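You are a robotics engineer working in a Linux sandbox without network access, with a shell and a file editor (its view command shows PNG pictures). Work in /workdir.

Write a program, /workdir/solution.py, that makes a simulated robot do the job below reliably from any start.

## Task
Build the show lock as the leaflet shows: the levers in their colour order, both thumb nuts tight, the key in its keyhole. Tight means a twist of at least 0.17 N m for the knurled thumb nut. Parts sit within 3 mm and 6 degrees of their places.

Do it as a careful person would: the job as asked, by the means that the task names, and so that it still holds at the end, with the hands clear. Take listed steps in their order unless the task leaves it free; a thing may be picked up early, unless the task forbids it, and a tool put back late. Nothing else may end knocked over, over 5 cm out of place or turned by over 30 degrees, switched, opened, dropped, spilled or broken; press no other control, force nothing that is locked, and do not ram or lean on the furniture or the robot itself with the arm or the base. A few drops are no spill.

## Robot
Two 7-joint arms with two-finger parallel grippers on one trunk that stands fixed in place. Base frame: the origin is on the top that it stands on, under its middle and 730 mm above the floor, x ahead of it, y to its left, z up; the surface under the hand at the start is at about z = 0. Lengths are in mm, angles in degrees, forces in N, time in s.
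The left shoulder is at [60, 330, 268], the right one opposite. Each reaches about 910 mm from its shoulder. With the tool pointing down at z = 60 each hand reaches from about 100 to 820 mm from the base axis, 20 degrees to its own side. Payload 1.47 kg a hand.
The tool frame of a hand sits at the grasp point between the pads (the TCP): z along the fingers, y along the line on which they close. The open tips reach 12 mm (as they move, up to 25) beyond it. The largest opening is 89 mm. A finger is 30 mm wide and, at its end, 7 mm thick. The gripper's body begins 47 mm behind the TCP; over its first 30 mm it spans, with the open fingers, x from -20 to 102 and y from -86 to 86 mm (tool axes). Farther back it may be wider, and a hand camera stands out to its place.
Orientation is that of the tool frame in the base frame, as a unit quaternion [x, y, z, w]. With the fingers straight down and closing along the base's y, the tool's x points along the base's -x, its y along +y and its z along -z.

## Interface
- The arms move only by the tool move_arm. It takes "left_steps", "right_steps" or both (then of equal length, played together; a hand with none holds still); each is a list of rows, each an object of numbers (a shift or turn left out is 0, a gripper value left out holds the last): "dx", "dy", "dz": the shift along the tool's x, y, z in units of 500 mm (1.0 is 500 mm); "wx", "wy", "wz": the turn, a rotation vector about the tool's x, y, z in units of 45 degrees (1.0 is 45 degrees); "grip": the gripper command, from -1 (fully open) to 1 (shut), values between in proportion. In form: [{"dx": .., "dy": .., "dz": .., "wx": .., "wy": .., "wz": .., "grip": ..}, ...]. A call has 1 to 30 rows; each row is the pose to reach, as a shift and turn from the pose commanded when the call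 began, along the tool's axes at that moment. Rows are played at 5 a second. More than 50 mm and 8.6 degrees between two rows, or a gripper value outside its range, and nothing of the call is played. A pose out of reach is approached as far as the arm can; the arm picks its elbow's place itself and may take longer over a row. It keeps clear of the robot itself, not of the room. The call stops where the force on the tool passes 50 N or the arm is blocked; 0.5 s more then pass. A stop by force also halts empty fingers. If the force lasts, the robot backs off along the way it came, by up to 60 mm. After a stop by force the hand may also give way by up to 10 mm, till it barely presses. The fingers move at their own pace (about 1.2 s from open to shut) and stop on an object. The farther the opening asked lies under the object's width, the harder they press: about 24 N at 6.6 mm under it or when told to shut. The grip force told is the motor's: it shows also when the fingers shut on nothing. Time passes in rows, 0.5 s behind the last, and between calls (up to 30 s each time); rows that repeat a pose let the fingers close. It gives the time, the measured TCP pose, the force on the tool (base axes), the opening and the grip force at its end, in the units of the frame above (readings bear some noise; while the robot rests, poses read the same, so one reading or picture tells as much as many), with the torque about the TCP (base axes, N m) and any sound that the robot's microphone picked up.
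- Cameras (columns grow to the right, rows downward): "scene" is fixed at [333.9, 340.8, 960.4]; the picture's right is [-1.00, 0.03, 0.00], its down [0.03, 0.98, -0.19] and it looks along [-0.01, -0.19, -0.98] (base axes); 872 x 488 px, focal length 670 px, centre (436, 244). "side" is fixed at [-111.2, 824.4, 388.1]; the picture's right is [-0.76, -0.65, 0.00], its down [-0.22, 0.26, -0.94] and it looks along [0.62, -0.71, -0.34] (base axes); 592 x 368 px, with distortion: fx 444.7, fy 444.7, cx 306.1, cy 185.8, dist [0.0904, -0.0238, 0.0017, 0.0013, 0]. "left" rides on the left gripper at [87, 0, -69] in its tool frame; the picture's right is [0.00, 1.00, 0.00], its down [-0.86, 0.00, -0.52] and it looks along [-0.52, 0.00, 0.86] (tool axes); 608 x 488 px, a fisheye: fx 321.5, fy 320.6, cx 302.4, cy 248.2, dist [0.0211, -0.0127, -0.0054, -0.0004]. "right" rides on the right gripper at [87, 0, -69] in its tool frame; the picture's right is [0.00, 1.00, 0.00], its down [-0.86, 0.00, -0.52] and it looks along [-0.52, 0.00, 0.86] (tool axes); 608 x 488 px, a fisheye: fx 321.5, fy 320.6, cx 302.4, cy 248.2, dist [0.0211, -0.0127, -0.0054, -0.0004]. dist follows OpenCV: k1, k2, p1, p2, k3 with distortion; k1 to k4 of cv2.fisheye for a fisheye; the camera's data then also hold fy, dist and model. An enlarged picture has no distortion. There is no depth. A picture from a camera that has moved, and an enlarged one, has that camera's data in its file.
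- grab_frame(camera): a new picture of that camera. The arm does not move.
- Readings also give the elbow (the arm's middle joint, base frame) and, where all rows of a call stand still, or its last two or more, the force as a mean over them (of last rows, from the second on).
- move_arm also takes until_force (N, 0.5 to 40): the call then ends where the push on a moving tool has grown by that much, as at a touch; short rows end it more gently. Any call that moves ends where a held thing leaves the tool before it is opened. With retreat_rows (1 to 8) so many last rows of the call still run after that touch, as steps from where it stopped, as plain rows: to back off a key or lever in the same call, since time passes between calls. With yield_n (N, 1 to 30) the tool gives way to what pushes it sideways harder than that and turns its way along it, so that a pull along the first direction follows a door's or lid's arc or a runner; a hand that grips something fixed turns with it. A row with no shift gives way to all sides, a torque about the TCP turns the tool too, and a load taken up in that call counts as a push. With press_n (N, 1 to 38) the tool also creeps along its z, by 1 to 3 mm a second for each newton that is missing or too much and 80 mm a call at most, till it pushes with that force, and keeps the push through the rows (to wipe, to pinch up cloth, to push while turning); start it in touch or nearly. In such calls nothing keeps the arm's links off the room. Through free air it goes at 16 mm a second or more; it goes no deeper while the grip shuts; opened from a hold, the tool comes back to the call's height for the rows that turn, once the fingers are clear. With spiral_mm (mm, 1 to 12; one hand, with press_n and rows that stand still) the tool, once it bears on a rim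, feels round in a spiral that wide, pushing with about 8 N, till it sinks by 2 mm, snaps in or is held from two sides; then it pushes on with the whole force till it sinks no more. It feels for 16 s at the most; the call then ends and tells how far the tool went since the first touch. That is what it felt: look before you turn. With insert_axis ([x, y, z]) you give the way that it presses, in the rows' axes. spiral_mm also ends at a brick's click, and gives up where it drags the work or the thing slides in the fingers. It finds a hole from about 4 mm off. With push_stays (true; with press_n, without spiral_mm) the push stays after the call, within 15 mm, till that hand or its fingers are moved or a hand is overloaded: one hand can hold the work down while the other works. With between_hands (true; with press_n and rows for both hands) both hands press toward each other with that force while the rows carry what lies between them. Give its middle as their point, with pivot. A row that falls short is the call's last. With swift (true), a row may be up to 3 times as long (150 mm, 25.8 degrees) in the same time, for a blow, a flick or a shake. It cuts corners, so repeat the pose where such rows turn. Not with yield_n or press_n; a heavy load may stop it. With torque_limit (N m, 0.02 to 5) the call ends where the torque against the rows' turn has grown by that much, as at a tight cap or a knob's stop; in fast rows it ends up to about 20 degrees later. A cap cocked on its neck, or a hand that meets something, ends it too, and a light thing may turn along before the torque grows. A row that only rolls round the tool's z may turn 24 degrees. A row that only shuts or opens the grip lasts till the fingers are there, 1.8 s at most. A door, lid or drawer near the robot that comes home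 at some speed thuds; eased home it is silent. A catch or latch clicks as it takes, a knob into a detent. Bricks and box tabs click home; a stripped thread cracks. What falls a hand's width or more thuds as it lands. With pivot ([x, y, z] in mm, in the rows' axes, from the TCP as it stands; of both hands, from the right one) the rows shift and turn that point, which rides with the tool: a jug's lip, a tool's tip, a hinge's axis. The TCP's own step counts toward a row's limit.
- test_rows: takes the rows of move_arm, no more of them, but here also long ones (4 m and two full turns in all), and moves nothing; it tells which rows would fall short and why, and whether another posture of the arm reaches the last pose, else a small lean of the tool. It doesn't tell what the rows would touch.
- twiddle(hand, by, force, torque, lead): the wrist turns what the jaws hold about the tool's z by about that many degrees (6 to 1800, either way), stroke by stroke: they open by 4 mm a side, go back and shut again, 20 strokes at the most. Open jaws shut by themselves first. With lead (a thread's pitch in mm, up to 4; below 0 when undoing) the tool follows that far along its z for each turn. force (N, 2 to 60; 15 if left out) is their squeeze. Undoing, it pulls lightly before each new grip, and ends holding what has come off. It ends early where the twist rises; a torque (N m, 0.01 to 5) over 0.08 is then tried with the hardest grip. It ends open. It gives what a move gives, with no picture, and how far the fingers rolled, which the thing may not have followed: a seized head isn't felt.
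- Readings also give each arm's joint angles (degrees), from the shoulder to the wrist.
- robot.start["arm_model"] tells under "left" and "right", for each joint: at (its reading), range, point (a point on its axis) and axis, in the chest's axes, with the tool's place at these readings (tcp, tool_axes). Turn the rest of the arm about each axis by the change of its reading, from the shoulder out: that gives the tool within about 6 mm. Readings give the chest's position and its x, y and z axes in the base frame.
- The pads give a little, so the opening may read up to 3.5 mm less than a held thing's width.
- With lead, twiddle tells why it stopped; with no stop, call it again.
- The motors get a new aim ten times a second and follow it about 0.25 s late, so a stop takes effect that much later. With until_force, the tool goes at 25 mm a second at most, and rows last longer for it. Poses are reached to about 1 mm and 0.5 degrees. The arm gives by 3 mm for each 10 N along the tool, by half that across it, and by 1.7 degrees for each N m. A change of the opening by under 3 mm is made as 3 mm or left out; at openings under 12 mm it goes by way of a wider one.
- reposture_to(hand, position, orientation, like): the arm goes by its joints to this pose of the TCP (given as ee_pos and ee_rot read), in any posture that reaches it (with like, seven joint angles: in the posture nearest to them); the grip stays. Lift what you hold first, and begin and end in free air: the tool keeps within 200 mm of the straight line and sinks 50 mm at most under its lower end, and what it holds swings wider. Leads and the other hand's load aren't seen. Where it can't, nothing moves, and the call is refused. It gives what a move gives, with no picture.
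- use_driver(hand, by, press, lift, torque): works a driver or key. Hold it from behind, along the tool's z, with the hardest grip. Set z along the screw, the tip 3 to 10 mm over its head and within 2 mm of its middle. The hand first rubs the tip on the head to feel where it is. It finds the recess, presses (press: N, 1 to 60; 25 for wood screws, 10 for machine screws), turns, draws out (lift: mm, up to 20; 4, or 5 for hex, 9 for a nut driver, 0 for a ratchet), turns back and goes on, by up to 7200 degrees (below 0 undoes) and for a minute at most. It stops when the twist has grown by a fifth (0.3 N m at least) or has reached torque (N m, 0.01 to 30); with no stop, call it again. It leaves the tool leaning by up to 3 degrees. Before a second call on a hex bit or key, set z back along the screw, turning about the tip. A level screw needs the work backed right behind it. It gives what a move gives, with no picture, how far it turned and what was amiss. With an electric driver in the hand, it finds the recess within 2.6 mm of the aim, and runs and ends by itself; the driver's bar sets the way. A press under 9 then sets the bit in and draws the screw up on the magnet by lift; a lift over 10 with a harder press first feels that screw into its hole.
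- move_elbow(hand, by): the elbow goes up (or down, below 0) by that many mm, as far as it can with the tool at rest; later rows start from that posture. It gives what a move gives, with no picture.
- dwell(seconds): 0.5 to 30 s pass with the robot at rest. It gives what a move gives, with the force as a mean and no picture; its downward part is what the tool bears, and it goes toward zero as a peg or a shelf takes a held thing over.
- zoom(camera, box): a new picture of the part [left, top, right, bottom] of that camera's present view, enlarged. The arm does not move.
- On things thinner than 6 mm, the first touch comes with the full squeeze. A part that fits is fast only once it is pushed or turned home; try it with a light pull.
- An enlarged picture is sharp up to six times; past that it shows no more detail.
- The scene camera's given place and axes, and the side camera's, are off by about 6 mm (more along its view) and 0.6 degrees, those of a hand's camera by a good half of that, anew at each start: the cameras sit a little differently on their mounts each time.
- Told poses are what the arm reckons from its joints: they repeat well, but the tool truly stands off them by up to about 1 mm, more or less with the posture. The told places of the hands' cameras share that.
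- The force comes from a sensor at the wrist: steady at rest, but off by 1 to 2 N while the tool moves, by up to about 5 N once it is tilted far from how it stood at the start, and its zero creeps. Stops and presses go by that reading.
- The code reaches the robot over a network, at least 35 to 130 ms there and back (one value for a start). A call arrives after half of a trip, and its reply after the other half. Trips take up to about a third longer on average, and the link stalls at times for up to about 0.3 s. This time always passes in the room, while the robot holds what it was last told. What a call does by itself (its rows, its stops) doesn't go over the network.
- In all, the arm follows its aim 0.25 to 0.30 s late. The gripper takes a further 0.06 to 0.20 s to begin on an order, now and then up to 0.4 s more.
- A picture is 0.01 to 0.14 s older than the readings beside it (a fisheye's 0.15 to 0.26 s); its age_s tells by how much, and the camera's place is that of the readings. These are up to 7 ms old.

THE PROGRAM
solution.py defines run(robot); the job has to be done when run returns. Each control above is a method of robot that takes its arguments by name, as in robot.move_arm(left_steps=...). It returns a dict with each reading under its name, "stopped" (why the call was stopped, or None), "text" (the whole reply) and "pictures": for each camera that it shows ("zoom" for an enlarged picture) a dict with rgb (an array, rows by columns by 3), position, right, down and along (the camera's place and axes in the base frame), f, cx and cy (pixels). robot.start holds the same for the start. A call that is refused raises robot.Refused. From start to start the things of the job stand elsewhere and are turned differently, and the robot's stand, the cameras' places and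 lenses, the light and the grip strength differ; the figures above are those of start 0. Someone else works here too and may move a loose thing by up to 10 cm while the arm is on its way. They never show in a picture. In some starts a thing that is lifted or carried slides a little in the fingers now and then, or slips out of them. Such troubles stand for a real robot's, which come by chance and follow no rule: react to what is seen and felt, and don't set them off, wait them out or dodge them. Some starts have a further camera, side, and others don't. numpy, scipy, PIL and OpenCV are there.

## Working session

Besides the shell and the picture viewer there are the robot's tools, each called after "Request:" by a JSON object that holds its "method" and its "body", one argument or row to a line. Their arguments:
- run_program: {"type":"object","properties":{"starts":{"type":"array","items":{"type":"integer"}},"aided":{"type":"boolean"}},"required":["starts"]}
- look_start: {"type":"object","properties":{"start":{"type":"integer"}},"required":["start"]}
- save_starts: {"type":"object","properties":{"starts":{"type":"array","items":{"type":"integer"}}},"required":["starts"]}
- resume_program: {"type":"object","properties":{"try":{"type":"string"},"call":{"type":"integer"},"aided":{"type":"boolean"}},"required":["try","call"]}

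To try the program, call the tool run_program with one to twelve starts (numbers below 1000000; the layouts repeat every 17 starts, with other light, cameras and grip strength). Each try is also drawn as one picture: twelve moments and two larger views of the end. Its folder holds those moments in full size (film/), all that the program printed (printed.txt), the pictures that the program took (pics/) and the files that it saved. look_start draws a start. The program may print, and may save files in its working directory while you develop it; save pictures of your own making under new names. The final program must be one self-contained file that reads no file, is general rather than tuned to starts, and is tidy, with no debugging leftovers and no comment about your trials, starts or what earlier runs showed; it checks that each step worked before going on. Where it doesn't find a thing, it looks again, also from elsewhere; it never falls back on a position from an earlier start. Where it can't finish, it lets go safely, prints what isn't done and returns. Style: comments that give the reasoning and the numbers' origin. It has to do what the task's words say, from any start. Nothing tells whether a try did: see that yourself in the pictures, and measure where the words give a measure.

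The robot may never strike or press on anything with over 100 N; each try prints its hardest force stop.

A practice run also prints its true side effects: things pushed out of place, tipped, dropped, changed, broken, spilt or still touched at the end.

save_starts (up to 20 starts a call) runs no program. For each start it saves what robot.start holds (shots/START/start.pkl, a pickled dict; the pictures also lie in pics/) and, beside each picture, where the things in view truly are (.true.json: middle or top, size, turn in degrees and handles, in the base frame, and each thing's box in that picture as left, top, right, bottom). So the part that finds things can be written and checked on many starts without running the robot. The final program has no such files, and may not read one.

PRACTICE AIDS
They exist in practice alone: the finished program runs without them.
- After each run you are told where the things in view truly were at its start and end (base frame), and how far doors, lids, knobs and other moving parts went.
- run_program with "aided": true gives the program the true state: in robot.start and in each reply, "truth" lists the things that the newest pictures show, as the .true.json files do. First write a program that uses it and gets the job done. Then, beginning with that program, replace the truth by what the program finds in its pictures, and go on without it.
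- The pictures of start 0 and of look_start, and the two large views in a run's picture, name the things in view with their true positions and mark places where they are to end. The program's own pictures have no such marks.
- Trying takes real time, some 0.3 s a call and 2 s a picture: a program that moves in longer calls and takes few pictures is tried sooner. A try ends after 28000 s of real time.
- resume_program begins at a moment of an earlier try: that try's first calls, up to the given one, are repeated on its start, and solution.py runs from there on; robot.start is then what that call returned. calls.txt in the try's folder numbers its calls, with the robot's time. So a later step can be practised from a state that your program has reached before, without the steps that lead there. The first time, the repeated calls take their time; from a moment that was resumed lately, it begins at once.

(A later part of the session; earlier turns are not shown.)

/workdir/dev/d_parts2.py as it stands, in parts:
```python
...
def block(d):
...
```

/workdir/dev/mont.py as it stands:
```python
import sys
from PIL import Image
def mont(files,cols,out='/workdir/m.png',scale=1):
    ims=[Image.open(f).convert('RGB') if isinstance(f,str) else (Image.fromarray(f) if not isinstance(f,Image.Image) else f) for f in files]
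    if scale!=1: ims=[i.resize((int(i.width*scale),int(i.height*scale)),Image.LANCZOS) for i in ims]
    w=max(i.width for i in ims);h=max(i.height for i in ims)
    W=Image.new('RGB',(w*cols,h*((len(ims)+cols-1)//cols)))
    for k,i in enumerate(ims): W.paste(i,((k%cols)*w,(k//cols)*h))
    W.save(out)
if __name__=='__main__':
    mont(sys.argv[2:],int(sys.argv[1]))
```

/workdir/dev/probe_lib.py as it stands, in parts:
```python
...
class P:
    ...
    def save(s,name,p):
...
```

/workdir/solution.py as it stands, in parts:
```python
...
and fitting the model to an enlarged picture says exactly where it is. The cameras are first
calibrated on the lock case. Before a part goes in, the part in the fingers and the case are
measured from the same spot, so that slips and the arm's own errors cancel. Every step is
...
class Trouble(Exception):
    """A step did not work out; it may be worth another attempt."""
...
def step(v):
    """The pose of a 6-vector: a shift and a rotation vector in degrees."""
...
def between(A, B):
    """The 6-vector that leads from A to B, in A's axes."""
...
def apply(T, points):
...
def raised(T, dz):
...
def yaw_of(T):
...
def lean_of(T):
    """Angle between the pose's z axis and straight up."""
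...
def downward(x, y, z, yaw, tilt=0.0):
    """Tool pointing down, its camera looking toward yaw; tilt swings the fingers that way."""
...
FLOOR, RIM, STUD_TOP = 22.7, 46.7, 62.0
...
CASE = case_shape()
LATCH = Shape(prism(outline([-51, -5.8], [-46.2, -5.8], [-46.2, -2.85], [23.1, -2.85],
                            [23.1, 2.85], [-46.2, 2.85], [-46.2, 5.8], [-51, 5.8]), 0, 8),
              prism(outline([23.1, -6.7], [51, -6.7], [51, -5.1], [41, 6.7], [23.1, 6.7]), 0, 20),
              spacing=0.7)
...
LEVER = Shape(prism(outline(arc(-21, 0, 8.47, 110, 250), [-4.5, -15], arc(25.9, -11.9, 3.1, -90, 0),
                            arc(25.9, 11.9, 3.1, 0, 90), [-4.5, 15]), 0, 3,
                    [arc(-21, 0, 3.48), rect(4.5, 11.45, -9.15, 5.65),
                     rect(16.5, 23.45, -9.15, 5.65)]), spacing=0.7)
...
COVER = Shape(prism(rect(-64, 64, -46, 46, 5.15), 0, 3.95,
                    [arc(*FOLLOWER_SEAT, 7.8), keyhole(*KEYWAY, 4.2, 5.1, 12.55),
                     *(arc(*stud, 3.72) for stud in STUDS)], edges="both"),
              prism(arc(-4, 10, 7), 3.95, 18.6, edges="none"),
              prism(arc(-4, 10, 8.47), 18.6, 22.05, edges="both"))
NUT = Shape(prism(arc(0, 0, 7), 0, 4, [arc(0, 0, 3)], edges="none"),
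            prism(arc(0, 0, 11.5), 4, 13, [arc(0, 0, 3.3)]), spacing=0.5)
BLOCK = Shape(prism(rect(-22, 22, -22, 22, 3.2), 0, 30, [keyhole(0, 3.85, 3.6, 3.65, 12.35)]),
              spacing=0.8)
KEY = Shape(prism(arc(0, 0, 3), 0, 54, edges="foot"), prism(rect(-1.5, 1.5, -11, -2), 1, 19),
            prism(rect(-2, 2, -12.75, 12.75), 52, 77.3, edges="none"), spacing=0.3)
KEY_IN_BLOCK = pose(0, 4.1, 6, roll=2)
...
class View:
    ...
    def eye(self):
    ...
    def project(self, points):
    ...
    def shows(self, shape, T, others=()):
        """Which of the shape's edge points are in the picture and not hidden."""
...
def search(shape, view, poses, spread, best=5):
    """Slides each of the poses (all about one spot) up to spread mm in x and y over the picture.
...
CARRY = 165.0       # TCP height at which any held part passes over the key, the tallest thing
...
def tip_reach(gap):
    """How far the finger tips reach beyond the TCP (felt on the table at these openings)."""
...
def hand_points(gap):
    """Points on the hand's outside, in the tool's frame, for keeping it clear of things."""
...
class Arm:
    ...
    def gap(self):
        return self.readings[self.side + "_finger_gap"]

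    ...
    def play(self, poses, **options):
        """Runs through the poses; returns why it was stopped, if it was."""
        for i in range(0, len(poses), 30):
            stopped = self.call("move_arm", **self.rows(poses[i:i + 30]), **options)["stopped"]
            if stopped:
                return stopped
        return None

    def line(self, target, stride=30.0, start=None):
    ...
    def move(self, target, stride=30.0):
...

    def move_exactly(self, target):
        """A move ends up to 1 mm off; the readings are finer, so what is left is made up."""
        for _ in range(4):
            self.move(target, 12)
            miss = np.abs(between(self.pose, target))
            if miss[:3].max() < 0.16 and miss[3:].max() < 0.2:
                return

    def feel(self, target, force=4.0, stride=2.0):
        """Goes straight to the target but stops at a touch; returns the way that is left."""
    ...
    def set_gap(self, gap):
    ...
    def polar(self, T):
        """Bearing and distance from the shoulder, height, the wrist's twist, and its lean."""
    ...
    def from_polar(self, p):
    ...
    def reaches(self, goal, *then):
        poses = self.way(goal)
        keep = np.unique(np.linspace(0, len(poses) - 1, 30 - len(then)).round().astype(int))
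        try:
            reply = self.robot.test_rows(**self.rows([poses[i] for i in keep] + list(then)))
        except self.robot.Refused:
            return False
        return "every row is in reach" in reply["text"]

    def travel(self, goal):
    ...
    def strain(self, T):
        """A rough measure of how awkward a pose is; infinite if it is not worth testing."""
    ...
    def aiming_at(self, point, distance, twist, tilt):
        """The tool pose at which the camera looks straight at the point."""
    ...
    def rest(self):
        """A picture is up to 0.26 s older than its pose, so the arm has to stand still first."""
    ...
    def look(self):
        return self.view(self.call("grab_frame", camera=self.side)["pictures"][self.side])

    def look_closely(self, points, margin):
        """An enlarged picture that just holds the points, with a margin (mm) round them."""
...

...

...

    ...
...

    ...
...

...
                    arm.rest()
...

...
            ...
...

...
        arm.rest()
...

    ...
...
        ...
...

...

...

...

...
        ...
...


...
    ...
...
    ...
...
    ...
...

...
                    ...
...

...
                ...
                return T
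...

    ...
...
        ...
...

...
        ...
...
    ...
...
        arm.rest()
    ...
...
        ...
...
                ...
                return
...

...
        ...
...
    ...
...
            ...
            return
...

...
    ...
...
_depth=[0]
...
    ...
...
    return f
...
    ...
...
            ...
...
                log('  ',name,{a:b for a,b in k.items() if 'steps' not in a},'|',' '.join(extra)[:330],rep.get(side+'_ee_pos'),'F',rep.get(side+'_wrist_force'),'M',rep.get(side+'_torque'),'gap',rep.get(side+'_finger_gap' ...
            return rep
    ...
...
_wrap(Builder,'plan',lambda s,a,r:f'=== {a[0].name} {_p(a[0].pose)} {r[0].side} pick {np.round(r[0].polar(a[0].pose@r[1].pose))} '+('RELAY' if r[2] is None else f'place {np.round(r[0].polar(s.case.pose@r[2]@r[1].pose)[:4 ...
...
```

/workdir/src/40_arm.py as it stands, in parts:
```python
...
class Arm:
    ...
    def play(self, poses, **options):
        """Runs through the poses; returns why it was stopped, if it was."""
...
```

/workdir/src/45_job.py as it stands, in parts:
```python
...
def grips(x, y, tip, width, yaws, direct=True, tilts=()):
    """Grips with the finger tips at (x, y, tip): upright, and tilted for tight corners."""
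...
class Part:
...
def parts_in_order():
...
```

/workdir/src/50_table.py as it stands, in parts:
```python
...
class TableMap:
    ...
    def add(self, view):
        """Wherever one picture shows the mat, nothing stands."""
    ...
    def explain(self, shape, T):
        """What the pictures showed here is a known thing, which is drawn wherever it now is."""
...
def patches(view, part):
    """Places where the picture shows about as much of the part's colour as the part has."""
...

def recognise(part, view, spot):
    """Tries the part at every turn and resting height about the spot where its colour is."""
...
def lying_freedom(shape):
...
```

View /workdir/m.png

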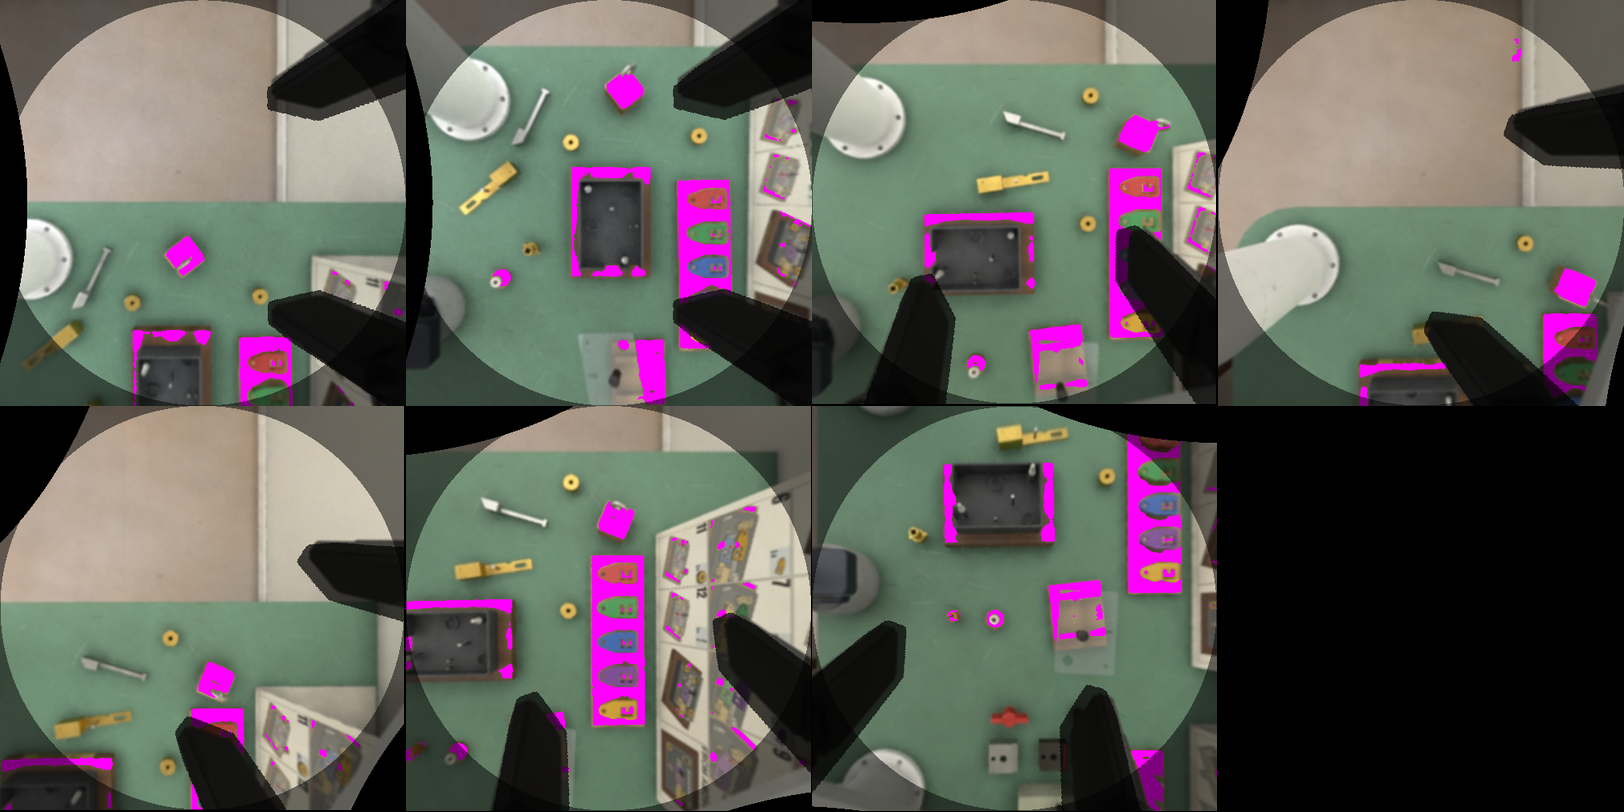

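```bash
cd /workdir
cat > src/60_bench.py <<'E'
# ---------------------------------------------------------------------------------------
# Finding things
# ---------------------------------------------------------------------------------------

# Spots that the left camera looks down on, with the wrist's twist. The first six cover the
# table; the others show it again from other sides.
LOOKOUTS = [(300, 180, 135), (270, 400, 135), (470, 370, 135), (470, 140, 135), (430, -70, 90),
            (250, -40, 135), (250, 130, -120), (350, -120, -90), (430, 120, -120),
            (420, 330, -120), (290, 340, -120), (330, 230, 90)]
SURE = 0.68  # wrong shapes and wrong turns score under 0.6, right ones over 0.75


class Bench:
    """Knows where everything is, and looks again when it does not."""

    def __init__(self, robot):
        readings = dict(robot.start)
        self.left, self.right = Arm(robot, "left", readings), Arm(robot, "right", readings)
        self.active = self.right
        self.case = Part("case", CASE, "black", (7000, 19000))
        self.parts = parts_in_order()
        self.block = None
        # The arms' feet, and the camera's post between them.
        self.map = TableMap([(self.left.shoulder[:2], 64), (self.right.shoulder[:2], 64),
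                             ((0, 0), 52)])

    def things(self, but=None):
        """Shapes and poses of all that is known."""
        known = [(p.shape, self.where(p)) for p in [self.case, *self.parts]
                 if p is not but and p.pose is not None]
        return known + ([] if self.block is None else [(BLOCK, self.block)])

    def where(self, part):
        return self.case.pose @ part.pose if part.seated else part.pose

    def inside(self, but=None):
        """What is in the case and hides its edges; the cover is clear."""
        return [(p.shape, self.where(p)) for p in self.parts
                if p.seated and p is not but and p.shape is not COVER]

    def park(self, arm):
        twist = np.clip(arm.polar(arm.pose)[3], -130, 130)
        arm.travel(arm.from_polar([55 if arm is self.left else -25, 400, 330, twist, 0, 0, 0]))

    def use(self, arm):
        """One arm works at a time; the other waits off to its side."""
        if arm is not self.active:
            self.park(self.active)
            self.active = arm
        if not arm.calibrated and self.case.pose is not None:
            self.calibrate(arm)

    def calibrate(self, arm):
        """Finds the camera's true place: only from there does the case seem to keep still."""
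        told, seen = [], []
        for twist in (150, 75, 0, -75, -150):
            for tilt in (-10, -28, 10):
                T = arm.aiming_at(apply(self.case.pose, [0, 0, 30]), 240, twist, tilt)
                if arm.reaches(T):
                    arm.travel(T)
                    arm.rest()
                    view = arm.look_closely(apply(self.case.pose, CASE.corners), 14)
                    starts = search(CASE, view, [self.case.pose @ pose(yaw=a) for a in (-2, 0, 2)],
                                    20, 1)
                    found = best_fit(CASE, [raised(starts[0], dz) for dz in range(-8, 9, 2)], [view],
                                     (20, 20, 20, 2, 2, 5), others=self.inside())
                    if found.score > SURE:
                        told.append(view.told)
                        seen.append(inv(view.pose) @ found.pose)
                    break

        def misfit(v):
            # A degree counts as 2 mm. The weak last term settles what the pictures leave open.
            fix, case = step(v[:6]), self.case.pose @ step(v[6:])
            return np.concatenate([between(case, T @ fix @ S) * [1, 1, 1, 2, 2, 2]
                                   for T, S in zip(told, seen)]
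                                  + [[0.3 * case[2, 3]], 0.02 * v[:6]])

        solved = least_squares(misfit, np.zeros(12))
        if len(told) < 3 or np.abs(solved.fun).max() > 1.5:
            self.case.pose = None
            raise Trouble(f"the {arm.side} camera could not be calibrated")
        arm.fix, arm.calibrated = step(solved.x[:6]), True
        self.case.pose = self.case.pose @ step(solved.x[6:])

    def scan(self, arm, wanted):
        """Looks for the wanted things from where the arm is."""
        arm.rest()
        view = arm.look()
        if arm.calibrated:
            self.map.add(view)
        for part in wanted:
            for spot in patches(view, part):
                taken = any(np.linalg.norm(apply(T, shape.centre)[:2] - spot[:2]) < 14
                            for shape, T in self.things() if shape not in (CASE, COVER))
                if part.pose is None and not taken:
                    radius = 32 if part.shape is KEY else part.shape.radius
                    found = recognise(part, arm.look_closely(spot[None], 1.25 * radius + 10), spot)
                    if found.score > SURE:
                        self.note(part, found.pose)

    def note(self, part, T):
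        if part.shape is KEY:
            self.block, T = T, T @ KEY_IN_BLOCK
        part.pose = T

    def survey(self, wanted, lookouts, at_least=0):
        for n, (x, y, twist) in enumerate(lookouts):
            missing = [p for p in wanted if p.pose is None]
            if not missing and n >= at_least:
                break
            self.use(self.left)
            T = self.left.aiming_at(np.array([x, y, 0.0]), 380, twist, -28)
            if self.left.reaches(T):
                self.left.travel(T)
                self.scan(self.left, missing)
        for shape, T in self.things():
            self.map.explain(shape, T)

    def find(self, part):
        """Looks for a thing that is not where it was: first right here, then everywhere."""
        part.pose = None
        if part.shape is KEY:
            self.block = None
        self.scan(self.active, [part])
        here = self.active.pose[:2, 3]
        self.survey([part], sorted(LOOKOUTS, key=lambda spot: np.linalg.norm(spot[:2] - here)))
        if part.pose is None:
            raise Trouble(f"the {part.name} is nowhere to be seen")

    def look_at_loose(self, arm, part):
        """Measures a loose part from close by; False if it has gone."""
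        shape, T = (BLOCK, self.block) if part.shape is KEY else (part.shape, part.pose)
        view = arm.look_closely(apply(T, shape.corners), 10)
        starts = [T] + search(shape, view, [T @ pose(yaw=a) for a in (-3, 0, 3)], 8, 2)
        found = best_fit(shape, starts, [view], lying_freedom(shape))
        if found.score > SURE - 0.08:
            self.note(part, found.pose)
        return found.score > SURE - 0.08

    def look_at_case(self, arm, held=()):
        """Measures the case with this arm's camera; False if it has gone."""
        view = arm.look()
        found = best_fit(CASE, [raised(self.case.pose, dz) for dz in (0, -1, 1)], [view],
                         (3, 3, 1, 0.3, 0.3, 2), 2, self.inside() + list(held))
        if found.score > 0.55:
            self.case.pose = found.pose
        return found.score > 0.55

    def look_at_seated(self, arm, part, expected):
        """The part's pose in the case, or None if it is not about where it is expected."""
        T = self.case.pose @ expected
        view = arm.look_closely(apply(T, part.shape.corners), 8)
        found = fit(part.shape, T, [view], (2, 2, 0.5, 0.5, 0.5, 3), 2,
                    [(CASE, self.case.pose)] + self.inside(part))
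        return inv(self.case.pose) @ found.pose if found.score > 0.45 else None

    def look_at_held(self, arm, part, grip):
        """The grip as it really is. The pads fix three of its six freedoms."""
        T = arm.pose @ inv(grip.pose)
        view = arm.look_closely(apply(T, part.shape.corners), 7)
        pads = grip.pose @ pose(z=tip_reach(grip.width) - 6)
        spin = 6 if part.shape.radius < 16 or part.shape is COVER else 0.7
        found = fit(part.shape, T, [view], (1, 0.3, 0.4, 0.5, 1, spin), 2, axes=pads)
        moved = np.abs(between(T @ pads, found.pose @ pads))
        if found.score < SURE or moved[:3].max() > 1.5:
            slid = [T @ pads @ pose(x, 0, z, pitch=pitch) @ inv(pads) for x in (-4, 0, 4)
                    for z in (0, 3, 6) for pitch in (-10, 0, 10)]
            other = best_fit(part.shape, slid, [view], (5, 0.3, 5, 0.5, 8, spin), axes=pads)
            found = other if other.score > found.score + 0.03 else found
        if found.score < 0.45:
            raise Trouble(f"the {part.name} is not in the fingers as it should be")
        return grip._replace(pose=inv(found.pose) @ arm.pose)


E
cat > src/70_build.py <<'E'
# ---------------------------------------------------------------------------------------
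# Building
# ---------------------------------------------------------------------------------------

HOVER = 115.0     # how far back along its fingers the hand waits and looks
LATCH_OUT = 12.0  # the latch goes in this far out, so that the fingers stay outside the wall
TWIST = 0.25      # N m; asked for is 0.17, and the wrist's reading errs a little


def hover(T):
    return T @ pose(z=-HOVER)


class Builder(Bench):
    # --- planning

    def target(self, part, turn):
        """Where the part is let go, in the case's frame."""
        T = part.seat @ pose(yaw=turn)
        return T @ pose(x=LATCH_OUT) if part.shape is LATCH else T

    def picks(self, part):
        """Each arm's grips on the loose part that have room, with how awkward they are."""
        room = self.map.room(self.things(part), 45 if part.pose[2, 3] < 5 and
                             part.shape is not COVER else 0)
        for grip in part.grips:
            T = part.pose @ grip.pose
            points = hand_points(grip.width + 10)
            margin = room(np.vstack([apply(T, points), apply(T @ pose(z=-40), points)]))
            for arm in (self.left, self.right):
                cost = arm.strain(T) + (16 - margin) / 3 + 3 * (arm is not self.active)
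                if margin >= 0 and cost < np.inf:
                    yield cost, arm, grip

    def plan(self, part):
        """The arm, the grip, and the part's place in the case; None if it takes two goes."""
        room = self.map.room([t for t in self.things(part) if t[0] is not CASE
                              and np.linalg.norm(t[1][:2, 3] - self.case.pose[:2, 3]) > 70], 0)
        options = []
        for cost, arm, grip in self.picks(part):
            options.append((cost + 100 + (180 - lean_of(grip.pose)) / 10, arm, grip, None))
            for turn in part.turns if grip.direct else ():
                T = self.case.pose @ self.target(part, turn) @ grip.pose
                if arm.strain(T) < np.inf and room(apply(T, hand_points(grip.width))) >= 2:
                    options.append((cost + 1.5 * arm.strain(T), arm, grip, self.target(part, turn)))
        tested = {}

        def feasible(arm, T):
            key = arm.side, (np.round(T, 2) + 0.0).tobytes()
            if key not in tested:
                self.use(arm)
                tested[key] = arm.reaches(hover(T), T)
            return tested[key]

        # Trying one arm's options before the other's saves changing over.
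        options.sort(key=lambda o: o[0])
        for direct in (True, False):
            some = [o for o in options if (o[3] is not None) == direct]
            for _, arm, grip, target in sorted(some, key=lambda o: o[1] is not some[0][1]):
                if feasible(arm, part.pose @ grip.pose) and (
                        target is None or feasible(arm, self.case.pose @ target @ grip.pose)):
                    self.use(arm)
                    return arm, grip, target
        raise Trouble(f"no arm can get at the {part.name}")

    def free_place(self, arm, part, grip):
        """A place on the mat where this arm can put the part and either can take it further."""
        room = self.map.room(self.things(part), 45)
        final = part.grips[0]
        seat = self.case.pose @ part.seat @ final.pose
        builder = min((self.left, self.right), key=lambda a: a.strain(seat))
        body = part.shape.corners[::5] * [1, 1, 0]
        hands = np.vstack([apply(g.pose, hand_points(g.width + 10)) for g in (grip, final)])
        options = []
        for x, y in np.mgrid[160:460:20, -140:500:20].reshape(2, -1).T:
            if room(np.array([[x, y, 0]])) == 16:
                for T in (pose(x, y, 0, yaw) for yaw in range(0, 360, 30)):
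                    margin = room(apply(T, np.vstack([body, hands])))
                    cost = (arm.strain(T @ grip.pose) + builder.strain(T @ final.pose)
                            + (16 - margin) / 3 + np.linalg.norm(T[:2, 3] - arm.pose[:2, 3]) / 300)
                    if margin >= 4 and cost < np.inf:
                        options.append((cost, T))
        for _, T in sorted(options, key=lambda o: o[0])[:40]:
            if arm.reaches(hover(T @ grip.pose), T @ grip.pose):
                return T
        raise Trouble(f"there is no free place for the {part.name}")

    # --- handling

    def check_grip(self, arm, part, grip):
        # The pads give, so the opening may read up to 3.5 mm less than the width.
        if not max(grip.width - 4.5, 0.8) < arm.gap < grip.width + 2.5:
            raise Trouble(f"the fingers do not hold the {part.name} (opening {arm.gap} mm)")

    def take(self, arm, part, grip):
        """Picks the part up; False if it has moved, so that the plan no longer holds."""
        planned = part.pose
        arm.set_gap(grip.width + 12)
        arm.travel(hover(planned @ grip.pose))
        arm.rest()
        if not self.look_at_loose(arm, part):
            self.find(part)
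            return False
        if np.abs(between(planned, part.pose)).max() > 12:
            return False
        T = part.pose @ grip.pose
        arm.move(T @ pose(z=-50))
        if arm.feel(T @ pose(z=-6), stride=5) > 3:
            raise Trouble(f"the fingers met something above the {part.name}")
        arm.move_exactly(T)
        arm.set_gap(0)
        self.check_grip(arm, part, grip)
        self.held = grip._replace(pose=inv(part.pose) @ arm.pose)
        part.pose = None
        # Straight up until it is off its rest; the key has to leave its block.
        up = raised(arm.pose, 12)
        arm.run(arm.line(up, 6) + arm.line(up @ pose(z=12 - HOVER), start=up))
        self.check_grip(arm, part, grip)
        return True

    def let_go(self, arm):
        arm.set_gap(self.held.width + 5)
        self.held = None
        clear = arm.pose @ pose(z=-30)
        arm.run(arm.line(clear, 10) + arm.line(hover(arm.pose), start=clear))

    def put_down(self, arm, part):
        T = self.free_place(arm, part, self.held)
        arm.travel(hover(T @ self.held.pose))
        arm.move(raised(T @ self.held.pose, 30))
        arm.feel(raised(T @ self.held.pose, -1.5), stride=3)
        part.pose = T
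        self.let_go(arm)

    def measure(self, arm, part):
        """Measures part and case from one spot, so that the camera's errors cancel."""
        arm.rest()
        self.check_grip(arm, part, self.held)
        self.held = self.look_at_held(arm, part, self.held)
        return self.look_at_case(arm, [(part.shape, arm.pose @ inv(self.held.pose))])

    def insert(self, arm, part, target):
        """Lowers the held part into the case until it is down at its place."""
        def tool(height):
            return self.case.pose @ raised(target, height) @ self.held.pose

        above = part.entry - target[2, 3]
        arm.travel(tool(max(above + 45, CARRY - 20 - tool(0)[2, 3])))
        if not self.measure(arm, part):
            raise Trouble("the case is not where it was")
        for _ in range(3):
            arm.move(tool(above + 15))
            arm.feel(tool(above), stride=4)
            self.measure(arm, part)
            arm.move_exactly(tool(above))
            # A lever is let go 2 mm high, before the fingers reach the one below it.
            end = {LEVER: 2.0, NUT: STUD_TOP - 8 - target[2, 3]}.get(part.shape, -1.0)
            arm.feel(tool(end))
            short = between(tool(0), arm.pose)[2] * -1
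            if part.shape is NUT or short < max(end, 0) + 1.0:
                return
        raise Trouble(f"the {part.name} does not go in")

    def push_latch(self, arm, part):
        """Slides the latch home with the edge of the shut fingers."""
        arm.set_gap(0)
        # The head's nose, at y = -6, meets the middle of one finger; a finger is 30 mm wide.
        home = self.case.pose @ part.seat @ downward(51 + 15, -2.5, 4 + tip_reach(0), 0)
        start = self.case.pose @ pose(x=LATCH_OUT + 5) @ inv(self.case.pose) @ home
        arm.move(raised(start, 50))
        if arm.feel(start, stride=5) > 3:
            raise Trouble("there is no room to push the latch bar")
        arm.move_exactly(start)
        arm.feel(home, force=8)
        arm.move(start, 10)
        arm.move(hover(start))

    def tighten(self, arm, part):
        for _ in range(6):
            reply = arm.call("twiddle", hand=arm.side, by=1800, force=15, torque=TWIST, lead=1.0)
            print(reply["text"][:400])
            if reply["stopped"]:
                break

    def install(self, part):
        for _ in range(4):
            if part.pose is None:
                self.find(part)
            arm, grip, target = self.plan(part)
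            if not self.take(arm, part, grip):
                continue
            if target is None:
                self.put_down(arm, part)
                continue
            self.insert(arm, part, target)
            if part.shape is NUT:
                self.tighten(arm, part)
            self.let_go(arm)
            part.pose, part.seated = target, True
            if part.shape is LATCH:
                self.push_latch(arm, part)
                target = part.seat
            arm.rest()
            self.look_at_case(arm)
            seen = self.look_at_seated(arm, part, target)
            print(part.name, arm.side, None if seen is None else np.round(between(target, seen), 2))
            part.pose = target
            return
        raise Trouble(f"the {part.name} could not be fetched")

    def build(self):
        self.held = None
        self.survey([self.case], LOOKOUTS)
        self.use(self.left)
        self.survey(self.parts, LOOKOUTS, 6)
        for part in self.parts:
            self.install(part)
        self.park(self.active)


def run(robot):
    Builder(robot).build()
E
cat > dev/debug.py <<'E'


# ======================= DEBUG (never in the final file) =======================
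import pickle, time, traceback, sys
from PIL import Image
_T0=time.time(); _N=[0]; _LOG=open('log.txt','w'); _NOW=[0.0]
def log(*a):
    print(f'[{_NOW[0]:.0f}s c{_N[0]}]',*a,file=_LOG,flush=True)
_NAMES={v:k for k,v in list(globals().items()) if isinstance(v,Shape)}
def _p(T): return f'({T[0,3]:.1f},{T[1,3]:.1f},{T[2,3]:.1f} y{yaw_of(T):.1f} l{lean_of(T):.1f})' if T is not None else 'None'
def _overlay(v,shape,T,others,tag):
    im=v.picture['rgb'].copy(); m=v.shows(shape,T,others)
    for u in v.project(apply(T,shape.points[m])): im[int(u[1]),int(u[0])-1:int(u[0])+1]=(255,0,255)
    cv2.putText(im,tag,(4,16),0,.55,(255,255,0),1); Image.fromarray(im).save(f'o{_N[0]:04d}_{tag.split()[0]}.jpg',quality=88)
_depth=[0]
_fit,_best_fit,_recognise=fit,best_fit,recognise
def _report(shape,f,views,others):
    if _depth[0]==0:
        log('  fit',_NAMES[shape],f'{f.score:.2f} n{f.count}',_p(f.pose)); _overlay(views[0],shape,f.pose,others,f'{_NAMES[shape]} {f.score:.2f}')
def fit(shape,T,views,freedom,reach=2.5,others=(),**k):
    f=_fit(shape,T,views,freedom,reach,others,**k); _report(shape,f,views,others); return f
def best_fit(shape,starts,views,freedom,reach=2.5,others=(),**k):
    _depth[0]+=1; f=_best_fit(shape,starts,views,freedom,reach,others,**k); _depth[0]-=1; _report(shape,f,views,others); return f
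def recognise(part,view,spot,*a):
    _depth[0]+=1; f=_recognise(part,view,spot,*a); _depth[0]-=1
    log('  recognise',part.name,np.round(spot),f'{f.score:.2f} n{f.count}',_p(f.pose))
    pickle.dump((part.name,view.picture,view.pose,view.blockers[0][1],spot),open(f'r{_N[0]:04d}.pkl','wb')) if SAVE else None
    return f
SAVE=False
class _Robot:
    def __init__(s,r): s.r=r; s.start=r.start; s.Refused=r.Refused
    def __getattr__(s,name):
        def call(**k):
            try: rep=getattr(s.r,name)(**k)
            except s.r.Refused as e: log('  REFUSED',name,e); raise
            _N[0]+=1; _NOW[0]=rep.get('time_s',_NOW[0])
            if name=='test_rows':
                if 'every row is in reach' not in rep['text']: log('  test:',rep['text'][:110].replace('\n',' '))
            elif name not in('grab_frame','zoom','dwell','move_arm') or rep.get('stopped') or 'heard' in rep['text'] or 'sound' in rep['text']:
                side='left' if 'left_steps' in k or k.get('hand')=='left' else 'right'
                extra=[l for l in rep['text'].split('\n') if not l.startswith(('left_','right_','time_s','chest'))]
                log('  ',name,{a:b for a,b in k.items() if 'steps' not in a},'|',' '.join(extra)[:330],rep.get(side+'_ee_pos'),'F',rep.get(side+'_wrist_force'),'M',rep.get(side+'_torque'),'gap',rep.get(side+'_finger_gap'))
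            return rep
        return call
def _wrap(cls,name,show):
    f=getattr(cls,name)
    def g(self,*a,**k):
        try: r=f(self,*a,**k)
        except Trouble as e: log(name,'TROUBLE',e); raise
        t=show(self,a,r)
        if t: log(name,t)
        return r
    setattr(cls,name,g)
_wrap(Bench,'calibrate',lambda s,a,r:f'{a[0].side} fix {np.round(between(np.eye(4),a[0].fix),2)} case {_p(s.case.pose)}')
_wrap(Bench,'look_at_held',lambda s,a,r:f'{a[1].name} change {np.round(between(r.pose,a[2].pose),2)} gap {a[0].gap}')
_wrap(Builder,'plan',lambda s,a,r:f'=== {a[0].name} {_p(a[0].pose)} {r[0].side} pick {np.round(r[0].polar(a[0].pose@r[1].pose))} '+('RELAY' if r[2] is None else f'place {np.round(r[0].polar(s.case.pose@r[2]@r[1].pose)[:4])}'))
_wrap(Builder,'free_place',lambda s,a,r:_p(r))
_wrap(Arm,'feel',lambda s,a,r:f'left {r:.2f} off {np.round(between(s.pose,a[0]),2)} F {s.readings[s.side+"_wrist_force"]}')
_wrap(Arm,'travel',lambda s,a,r:f'{s.side} {np.round(s.polar(s.pose)[:4])} J {np.round(s.joints)} elbow {np.round(s.readings[s.side+"_elbow"])}')
_wrap(Arm,'move_exactly',lambda s,a,r:f'{np.round(between(s.pose,a[0]),2)}')
_run=run
def run(robot):
    np.set_printoptions(suppress=True,linewidth=200)
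    try: _run(_Robot(robot))
    except Exception: log(traceback.format_exc()); print(traceback.format_exc()[-400:])
    print('real',round(time.time()-_T0),'s, cpu',round(time.process_time()))
E
cat > dev/build.sh <<'E'
#!/bin/bash
cd /workdir; cat src/*.py > solution.py
for a in "$@"; do cat dev/$a.py >> solution.py; done
python3 -m py_compile solution.py && rm -rf __pycache__ && wc -l solution.py
E
chmod +x dev/build.sh; sed -i 's/^SAVE=False/SAVE=True/' dev/debug.py; dev/build.sh debug; python3 -m pyflakes solution.py 2>/dev/null | head
```

```text
1329 solution.py
```

Request:
{"method": "run_program", "body": {
  "starts": [11],
  "aided": true
}}

```text
start 11: the program ran to its end; ended at 128 s after 107 calls; force stops 0; side effects: ll latch is still touched; picture: runs/009_start11/film.png
truly, at the start (base frame, mm): show lock case middle [355.0, 130.0, 31.0], turned 90.0 degrees; lock bolt middle [203.0, -6.0, 10.0], turned 99.0 degrees; red lock lever middle [478.0, 215.0, 20.0], turned 0.0 degrees; blue lock lever middle [478.0, 111.0, 20.0], turned 0.0 degrees; gold lock lever middle [478.0, 7.0, 20.0], turned 0.0 degrees; green lock lever middle [478.0, 163.0, 20.0], turned 0.0 degrees; purple lock lever middle [478.0, 59.0, 20.0], turned 0.0 degrees; pivot collar middle [139.0, 90.0, 21.0], turned -122.0 degrees; latch bar middle [293.0, 307.0, 10.0], turned 69.0 degrees; handle follower middle [265.0, -164.0, 16.0], turned 115.0 degrees; keyway sleeve middle [275.0, -42.0, 12.0], turned -8.0 degrees; clear lock cover middle [413.0, -75.0, 30.0], turned 50.0 degrees; show lock key middle [437.0, 320.0, 45.0], turned -119.0 degrees; knurled thumb nut middle [193.0, 110.0, 7.0], turned -60.0 degrees; knurled thumb nut middle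 [362.0, 257.0, 7.0], turned -20.0 degrees; key block middle [434.0, 321.0, 15.0], turned -119.0 degrees
truly, at the end (base frame, mm): show lock case middle [355.0, 130.0, 31.0], turned 90.0 degrees; lock bolt middle [203.0, -6.0, 10.0], turned 99.0 degrees; red lock lever middle [478.0, 215.0, 20.0], turned 0.0 degrees; blue lock lever middle [478.0, 111.0, 20.0], turned 0.0 degrees; gold lock lever middle [478.0, 7.0, 20.0], turned 0.0 degrees; green lock lever middle [478.0, 163.0, 20.0], turned 0.0 degrees; purple lock lever middle [478.0, 59.0, 20.0], turned 0.0 degrees; pivot collar middle [139.0, 90.0, 21.0], turned -122.0 degrees; latch bar middle [321.0, 166.0, 126.0], turned 92.0 degrees; handle follower middle [265.0, -164.0, 16.0], turned 115.0 degrees; keyway sleeve middle [275.0, -42.0, 12.0], turned -8.0 degrees; clear lock cover middle [413.0, -75.0, 30.0], turned 50.0 degrees; show lock key middle [437.0, 320.0, 45.0], turned -119.0 degrees; knurled thumb nut middle [193.0, 110.0, 7.0], turned -60.0 degrees; knurled thumb nut middle [362.0, 257.0, 7.0], turned -20.0 degrees; key block middle [434.0, 321.0, 15.0], turned -119.0 degrees
n
    Builder(robot).build()
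    ~~~~~~~~~~~~~~~~~~~~^^
  File "solution.py", line 1258, in build
    self.install(part)
    ~~~~~~~~~~~~^^^^^^
  File "solution.py", line 1236, in install
    self.insert(arm, part, target)
    ~~~~~~~~~~~^^^^^^^^^^^^^^^^^^^
  File "solution.py", line 1191, in insert
    raise Trouble("the case is not where it was")
<run_path>.Trouble: the case is not where it was

real 114 s, cpu 22
```

```bash
cd /workdir && cut -c1-170 runs/009_start11/log.txt | grep -v "^ \|^Trace" | head -90; ls runs/009_start11/*.jpg | tail -8; wc -l src/*.py
```

```text
[5s c1] travel right [-25. 401. 330. 130.] J [  -1.  -16.  -20.  116.   -6.   79. -125.] elbow [  23. -348.  563.]
[10s c3] travel left [-35. 300. 278. 138.] J [-10. -24.  48. 124.  -1.  93. 135.] elbow [-21. 276. 549.]
[11s c6]   recognise case [356. 129.  30.] 0.99 n1287 (352.1,131.8,5.5 y89.8 l0.4)
[15s c8] travel left [-33. 340. 176. 149.] J [-12. -21.  46. 139.  10.  64. 141.] elbow [ -2. 278. 555.]
[16s c10]   fit CASE 0.94 n1199 (350.4,132.3,5.2 y90.0 l0.5)
[20s c12] travel left [-32. 357. 175.  73.] J [  3. -23.  33. 147.   3.  51.  73.] elbow [-17. 306. 555.]
[21s c14]   fit CASE 0.90 n1241 (354.9,135.7,5.1 y90.0 l0.5)
[26s c16] travel left [-34. 367. 176.  -0.] J [ 23. -24.  11. 152.   7.  42.  -6.] elbow [-10. 349. 557.]
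[27s c18]   fit CASE 0.96 n1228 (359.9,132.0,5.3 y90.0 l0.5)
[32s c20] travel left [-36. 356. 176. -73.] J [ 39. -20.  -8. 147.   9.  51. -83.] elbow [ 24. 368. 561.]
[33s c22]   fit CASE 0.98 n1197 (357.6,126.3,5.1 y89.9 l0.4)
[37s c24] travel left [ -35.  343.  176. -149.] J [  48.  -14.  -15.  139.    2.   64. -152.] elbow [ 54. 356. 564.]
[38s c26]   fit CASE 0.99 n1130 (351.5,127.2,4.9 y90.0 l0.4)
[38s c26] calibrate left fix [ 3.24 -0.08  5.85 -0.26  0.19 -1.54] case (355.1,130.8,0.0 y91.5 l0.1)
[53s c30] travel left [-35. 300. 278. 138.] J [-43. -56.  63. 123.  22. 100. 106.] elbow [-78. 139. 450.]
[54s c33]   recognise latch bar [286. 292.  12.] 0.64 n343 (287.3,297.8,-0.0 y71.0 l0.1)
[54s c34]   recognise latch bar [303. 345.  12.] 0.55 n343 (295.6,321.5,-0.1 y71.0 l0.1)
[54s c35]   recognise bolt [210.   5.  13.] 0.94 n488 (210.4,-7.7,-0.6 y100.9 l0.3)
[54s c36]   recognise sleeve [419.  56.  14.] 0.32 n235 (413.4,57.5,-0.0 y163.7 l0.0)
[54s c37]   recognise sleeve [283. -39.  14.] 0.99 n244 (282.7,-42.0,-0.2 y-7.0 l0.4)
[54s c38]   recognise follower [361. 260.  19.] 0.31 n352 (358.2,257.5,-0.0 y11.1 l0.0)
[54s c39]   recognise follower [201. 112.  19.] 0.37 n363 (198.8,112.3,0.0 y95.0 l0.1)
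[54s c40]   recognise red lever [482. 223.  20.] 0.92 n378 (478.9,221.2,19.0 y1.7 l0.7)
[54s c41]   recognise gold lever [212.   9.  20.] 0.28 n378 (204.3,11.5,0.0 y104.8 l0.0)
[54s c42]   recognise collar [303. 341.  21.] 0.24 n240 (300.5,342.3,-0.0 y-0.1 l0.0)
[54s c43]   recognise collar [459. 355.  21.] 0.38 n238 (466.8,355.5,-0.0 y0.1 l0.0)
[54s c44]   recognise cover [299. 131.  31.] 0.26 n867 (328.5,153.1,3.3 y91.3 l3.8)
[54s c45]   recognise nut [363. 262.   8.] 0.81 n185 (361.2,259.7,-0.0 y-0.3 l0.0)
[54s c46]   recognise nut [198. 109.   8.] 0.77 n185 (197.4,108.4,-0.1 y-0.3 l0.0)
[54s c47]   recognise key [357. 206.  30.] 0.30 n264 (364.3,195.0,0.0 y-88.6 l0.0)
[54s c48]   recognise key [430. 325.  30.] 0.84 n264 (432.1,326.3,0.8 y-117.3 l0.3)
[67s c50] travel left [ 14. 238. 278. 139.] J [-71. -51.  51. 134.  12.  98. 116.] elbow [ 32. 120. 477.]
[68s c53]   recognise latch bar [ 97. 421.  12.] 0.26 n330 (93.3,420.5,-0.0 y1.7 l0.0)
[68s c54]   recognise collar [309. 344.  21.] 0.24 n239 (311.0,341.9,-0.0 y0.1 l0.0)
[68s c55]   recognise collar [287. 290.  21.] 0.08 n236 (294.3,281.9,18.0 y0.7 l0.0)
[68s c56]   recognise collar [379. 427.  21.] 0.10 n239 (370.2,432.9,18.0 y-0.4 l0.0)
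[68s c57]   recognise collar [ 28. 409.  21.] 0.08 n240 (24.4,413.6,18.0 y0.5 l0.0)
[68s c58]   recognise collar [473. 313.  21.] 0.22 n237 (484.9,312.0,0.0 y-0.3 l0.0)
[73s c60] travel left [  3. 428. 278. 138.] J [-108.  -37.   94.   97.   13.   96.  121.] elbow [166. 177. 500.]
[74s c63]   recognise latch bar [299. 312.  12.] 0.92 n334 (296.8,304.9,0.0 y70.9 l0.3)
[74s c64]   recognise collar [369. 419.  21.] 0.08 n237 (373.3,425.4,18.0 y-0.5 l0.0)
[74s c65]   recognise collar [329. 418.  21.] 0.08 n237 (334.7,424.2,18.0 y-0.3 l0.0)
[78s c67] travel left [-27. 468. 278. 137.] J [-90. -40. 102.  87.  15.  99. 121.] elbow [112. 134. 486.]
[80s c70]   recognise blue lever [483. 114.  20.] 0.97 n378 (480.3,113.0,18.4 y1.6 l0.1)
[80s c71]   recognise gold lever [486.  11.  20.] 0.89 n378 (483.3,9.0,18.0 y1.4 l0.1)
[80s c72]   recognise green lever [482. 167.  20.] 0.96 n378 (478.9,164.9,18.4 y1.7 l0.0)
[80s c73]   recognise purple lever [484.  62.  20.] 0.98 n378 (481.9,60.9,18.3 y1.5 l0.1)
[80s c74]   recognise collar [428. 355.  21.] 0.34 n239 (425.5,356.8,-0.0 y0.2 l0.0)
[80s c75]   recognise collar [468. 409.  21.] 0.13 n241 (460.4,413.7,18.0 y-0.4 l0.0)
[80s c76]   recognise collar [497. 410.  21.] 0.05 n239 (501.8,418.3,18.0 y-0.3 l0.0)
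[80s c77]   recognise cover [411. -72.  31.] 0.80 n686 (421.1,-74.9,17.3 y51.6 l0.5)
[90s c79] travel left [-50. 545. 278.  93.] J [-67. -33. 112.  90.   3.  76.  90.] elbow [ 38. 149. 503.]
[91s c82]   recognise follower [ 272. -167.   19.] 0.94 n356 (269.1,-169.2,0.1 y116.1 l0.3)
[95s c84] travel left [-65. 432. 277. 136.] J [-43. -29. 101.  97.   6.  95. 127.] elbow [-16. 190. 519.]
[96s c87]   recognise collar [421.  -6.  21.] 0.25 n239 (429.5,0.4,-0.0 y-0.1 l0.0)
[96s c88]   recognise collar [137.  89.  21.] 0.99 n237 (137.2,86.8,17.8 y-0.1 l0.0)
[96s c90] plan === latch bar (296.8,304.9,0.0 y70.9 l0.3) left pick [   3.  251.   29. -113.   -0.   -0.   -0.] place [-25. 286.  51. -64.]
[108s c93] travel left [   3.  251.  144. -112.] J [ 26. -45. -30. 164. -25.  59. -92.] elbow [-86. 430. 507.]
[109s c95]   fit LATCH 0.93 n343 (295.0,306.7,0.1 y71.0 l0.3)
[114s c97] feel left 0.48 off [ 0.14  0.47  0.49 -0.36 -0.11 -0.22] F [0.0, 0.4, 0.4]
[119s c101] move_exactly [ 0.43 -0.47  0.58 -0.12  0.34  0.45]
[127s c104] travel left [-25. 286. 144. -63.] J [ 37. -32. -12. 160.  -8.  52. -57.] elbow [-21. 404. 545.]
[128s c106]   fit LATCH 0.43 n310 (321.6,166.9,115.1 y91.7 l0.4)
[128s c106]   fit LATCH 0.58 n306 (321.7,166.3,126.3 y92.1 l15.1)
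[128s c106] look_at_held latch bar change [-5.38 -0.37  1.72 -0.12 14.95 -0.62] gap 14.0
[128s c107]   fit CASE 0.51 n725 (355.4,131.5,-0.1 y91.5 l0.2)
[128s c107] Traceback (most recent call last):
<run_path>.Trouble: the case is not where it was

runs/009_start11/o0010_CASE.jpg
runs/009_start11/o0014_CASE.jpg
runs/009_start11/o0018_CASE.jpg
runs/009_start11/o0022_CASE.jpg
runs/009_start11/o0026_CASE.jpg
runs/009_start11/o0095_LATCH.jpg
runs/009_start11/o0106_LATCH.jpg
runs/009_start11/o0107_CASE.jpg
   24 src/00_head.py
   51 src/10_geometry.py
  100 src/20_shapes.py
   66 src/25_parts.py
  174 src/30_vision.py
   33 src/35_colour.py
  214 src/40_arm.py
   75 src/45_job.py
  129 src/50_table.py
  175 src/60_bench.py
  222 src/70_build.py
 1263 total
```

```bash
cd /workdir && python3 - <<'E'
import sys; sys.path.insert(0,'dev')
from mont import mont
d='runs/009_start11/'
mont([d+'o0095_LATCH.jpg',d+'o0106_LATCH.jpg',d+'o0107_CASE.jpg'],3)
E
sed -n 92,108p runs/009_start11/calls.txt
```

```text
92 104.7 s move_arm
93 108.1 s move_arm
94 109.1 s dwell
95 109.2 s zoom
96 111.2 s move_arm
97 113.8 s move_arm
98 115.1 s move_arm
99 116.5 s move_arm
100 117.8 s move_arm
101 119.2 s move_arm
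102 120.7 s move_arm
103 123.7 s move_arm
104 126.8 s move_arm
105 127.9 s dwell
106 127.9 s zoom
107 128.3 s grab_frame
```

View /workdir/m.png

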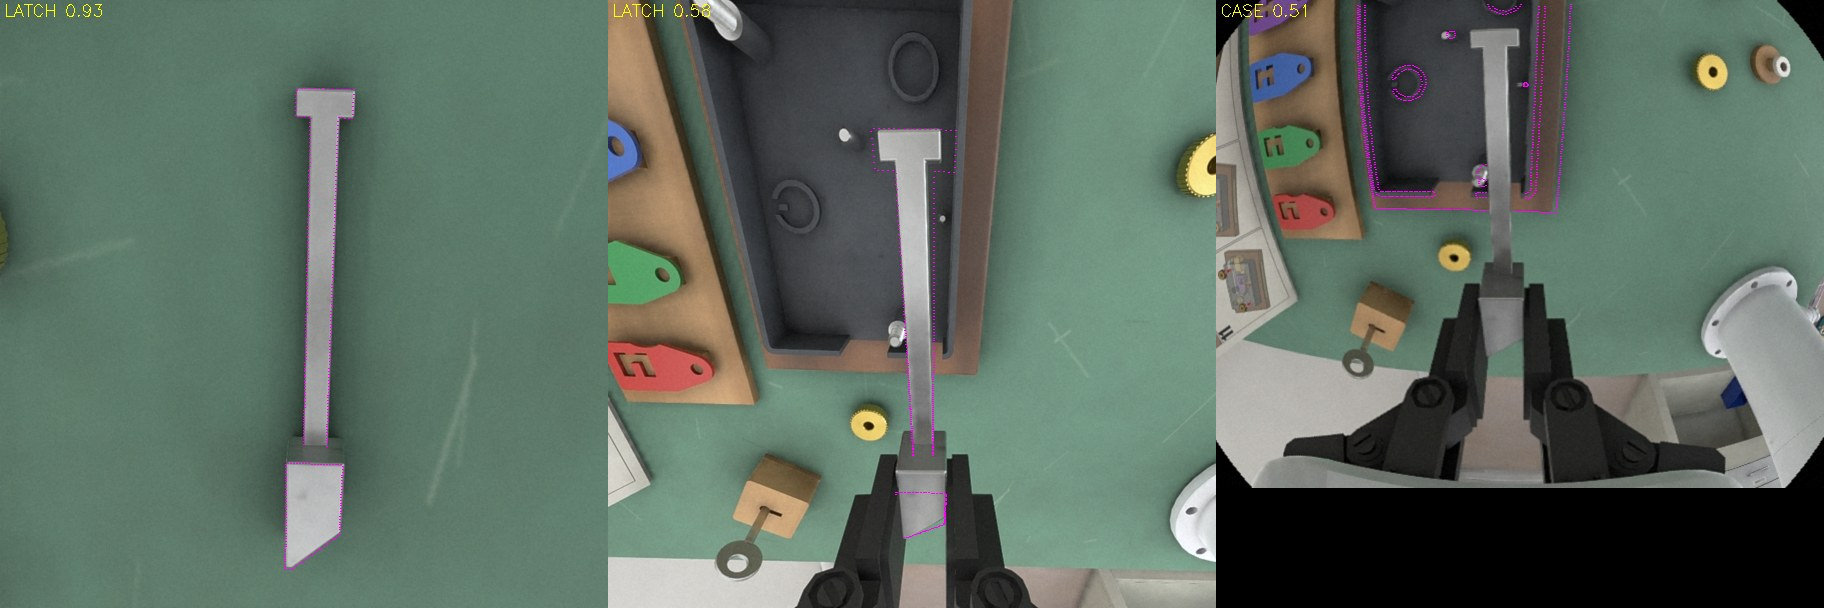

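```bash
cd /workdir && cat > dev/p_fine.py <<'E'
def run(robot):
    np.set_printoptions(suppress=True,linewidth=200,precision=2)
    rd=dict(robot.start); L=Arm(robot,'left',rd); f=open('log.txt','w')
    for T in (downward(330,300,150,90),downward(420,150,120,200)):
        L.travel(T); print('travel',between(L.pose,T),file=f)
        for k in range(2):
            L.rest(); print('rest',between(L.pose,T),file=f)
        for k in range(5):
            L.play([T]*3); print('fix',between(L.pose,T),file=f)
        for d in ([0,0,0,0,0,0],[0,0,0,0,0,0],[.3,0,0,0,0,0],[.3,0,0,0,0,0],[.3,0,0,0,0,0],[.3,0,0,0,0,0],[-.3,0,0,0,0,0],[-.3,0,0,0,0,0],[-.3,0,0,0,0,0],[0,.3,0,0,0,0],[0,.3,0,0,0,0],[0,.3,0,0,0,0],[0,0,0,0,0,.3],[0,0,0,0,0,.3],[2,0,0,0,0,0],[-2,0,0,0,0,0],[0,0,10,0,0,0],[0,0,10,0,0,0],[0,0,-20,0,0,0]):
            A=L.pose; L.play([A@step(d)]*3); print(d,between(A,L.pose),between(T,L.pose),L.joints,file=f)
    f.close()
E
dev/build.sh p_fine
```

```text
1275 solution.py
```

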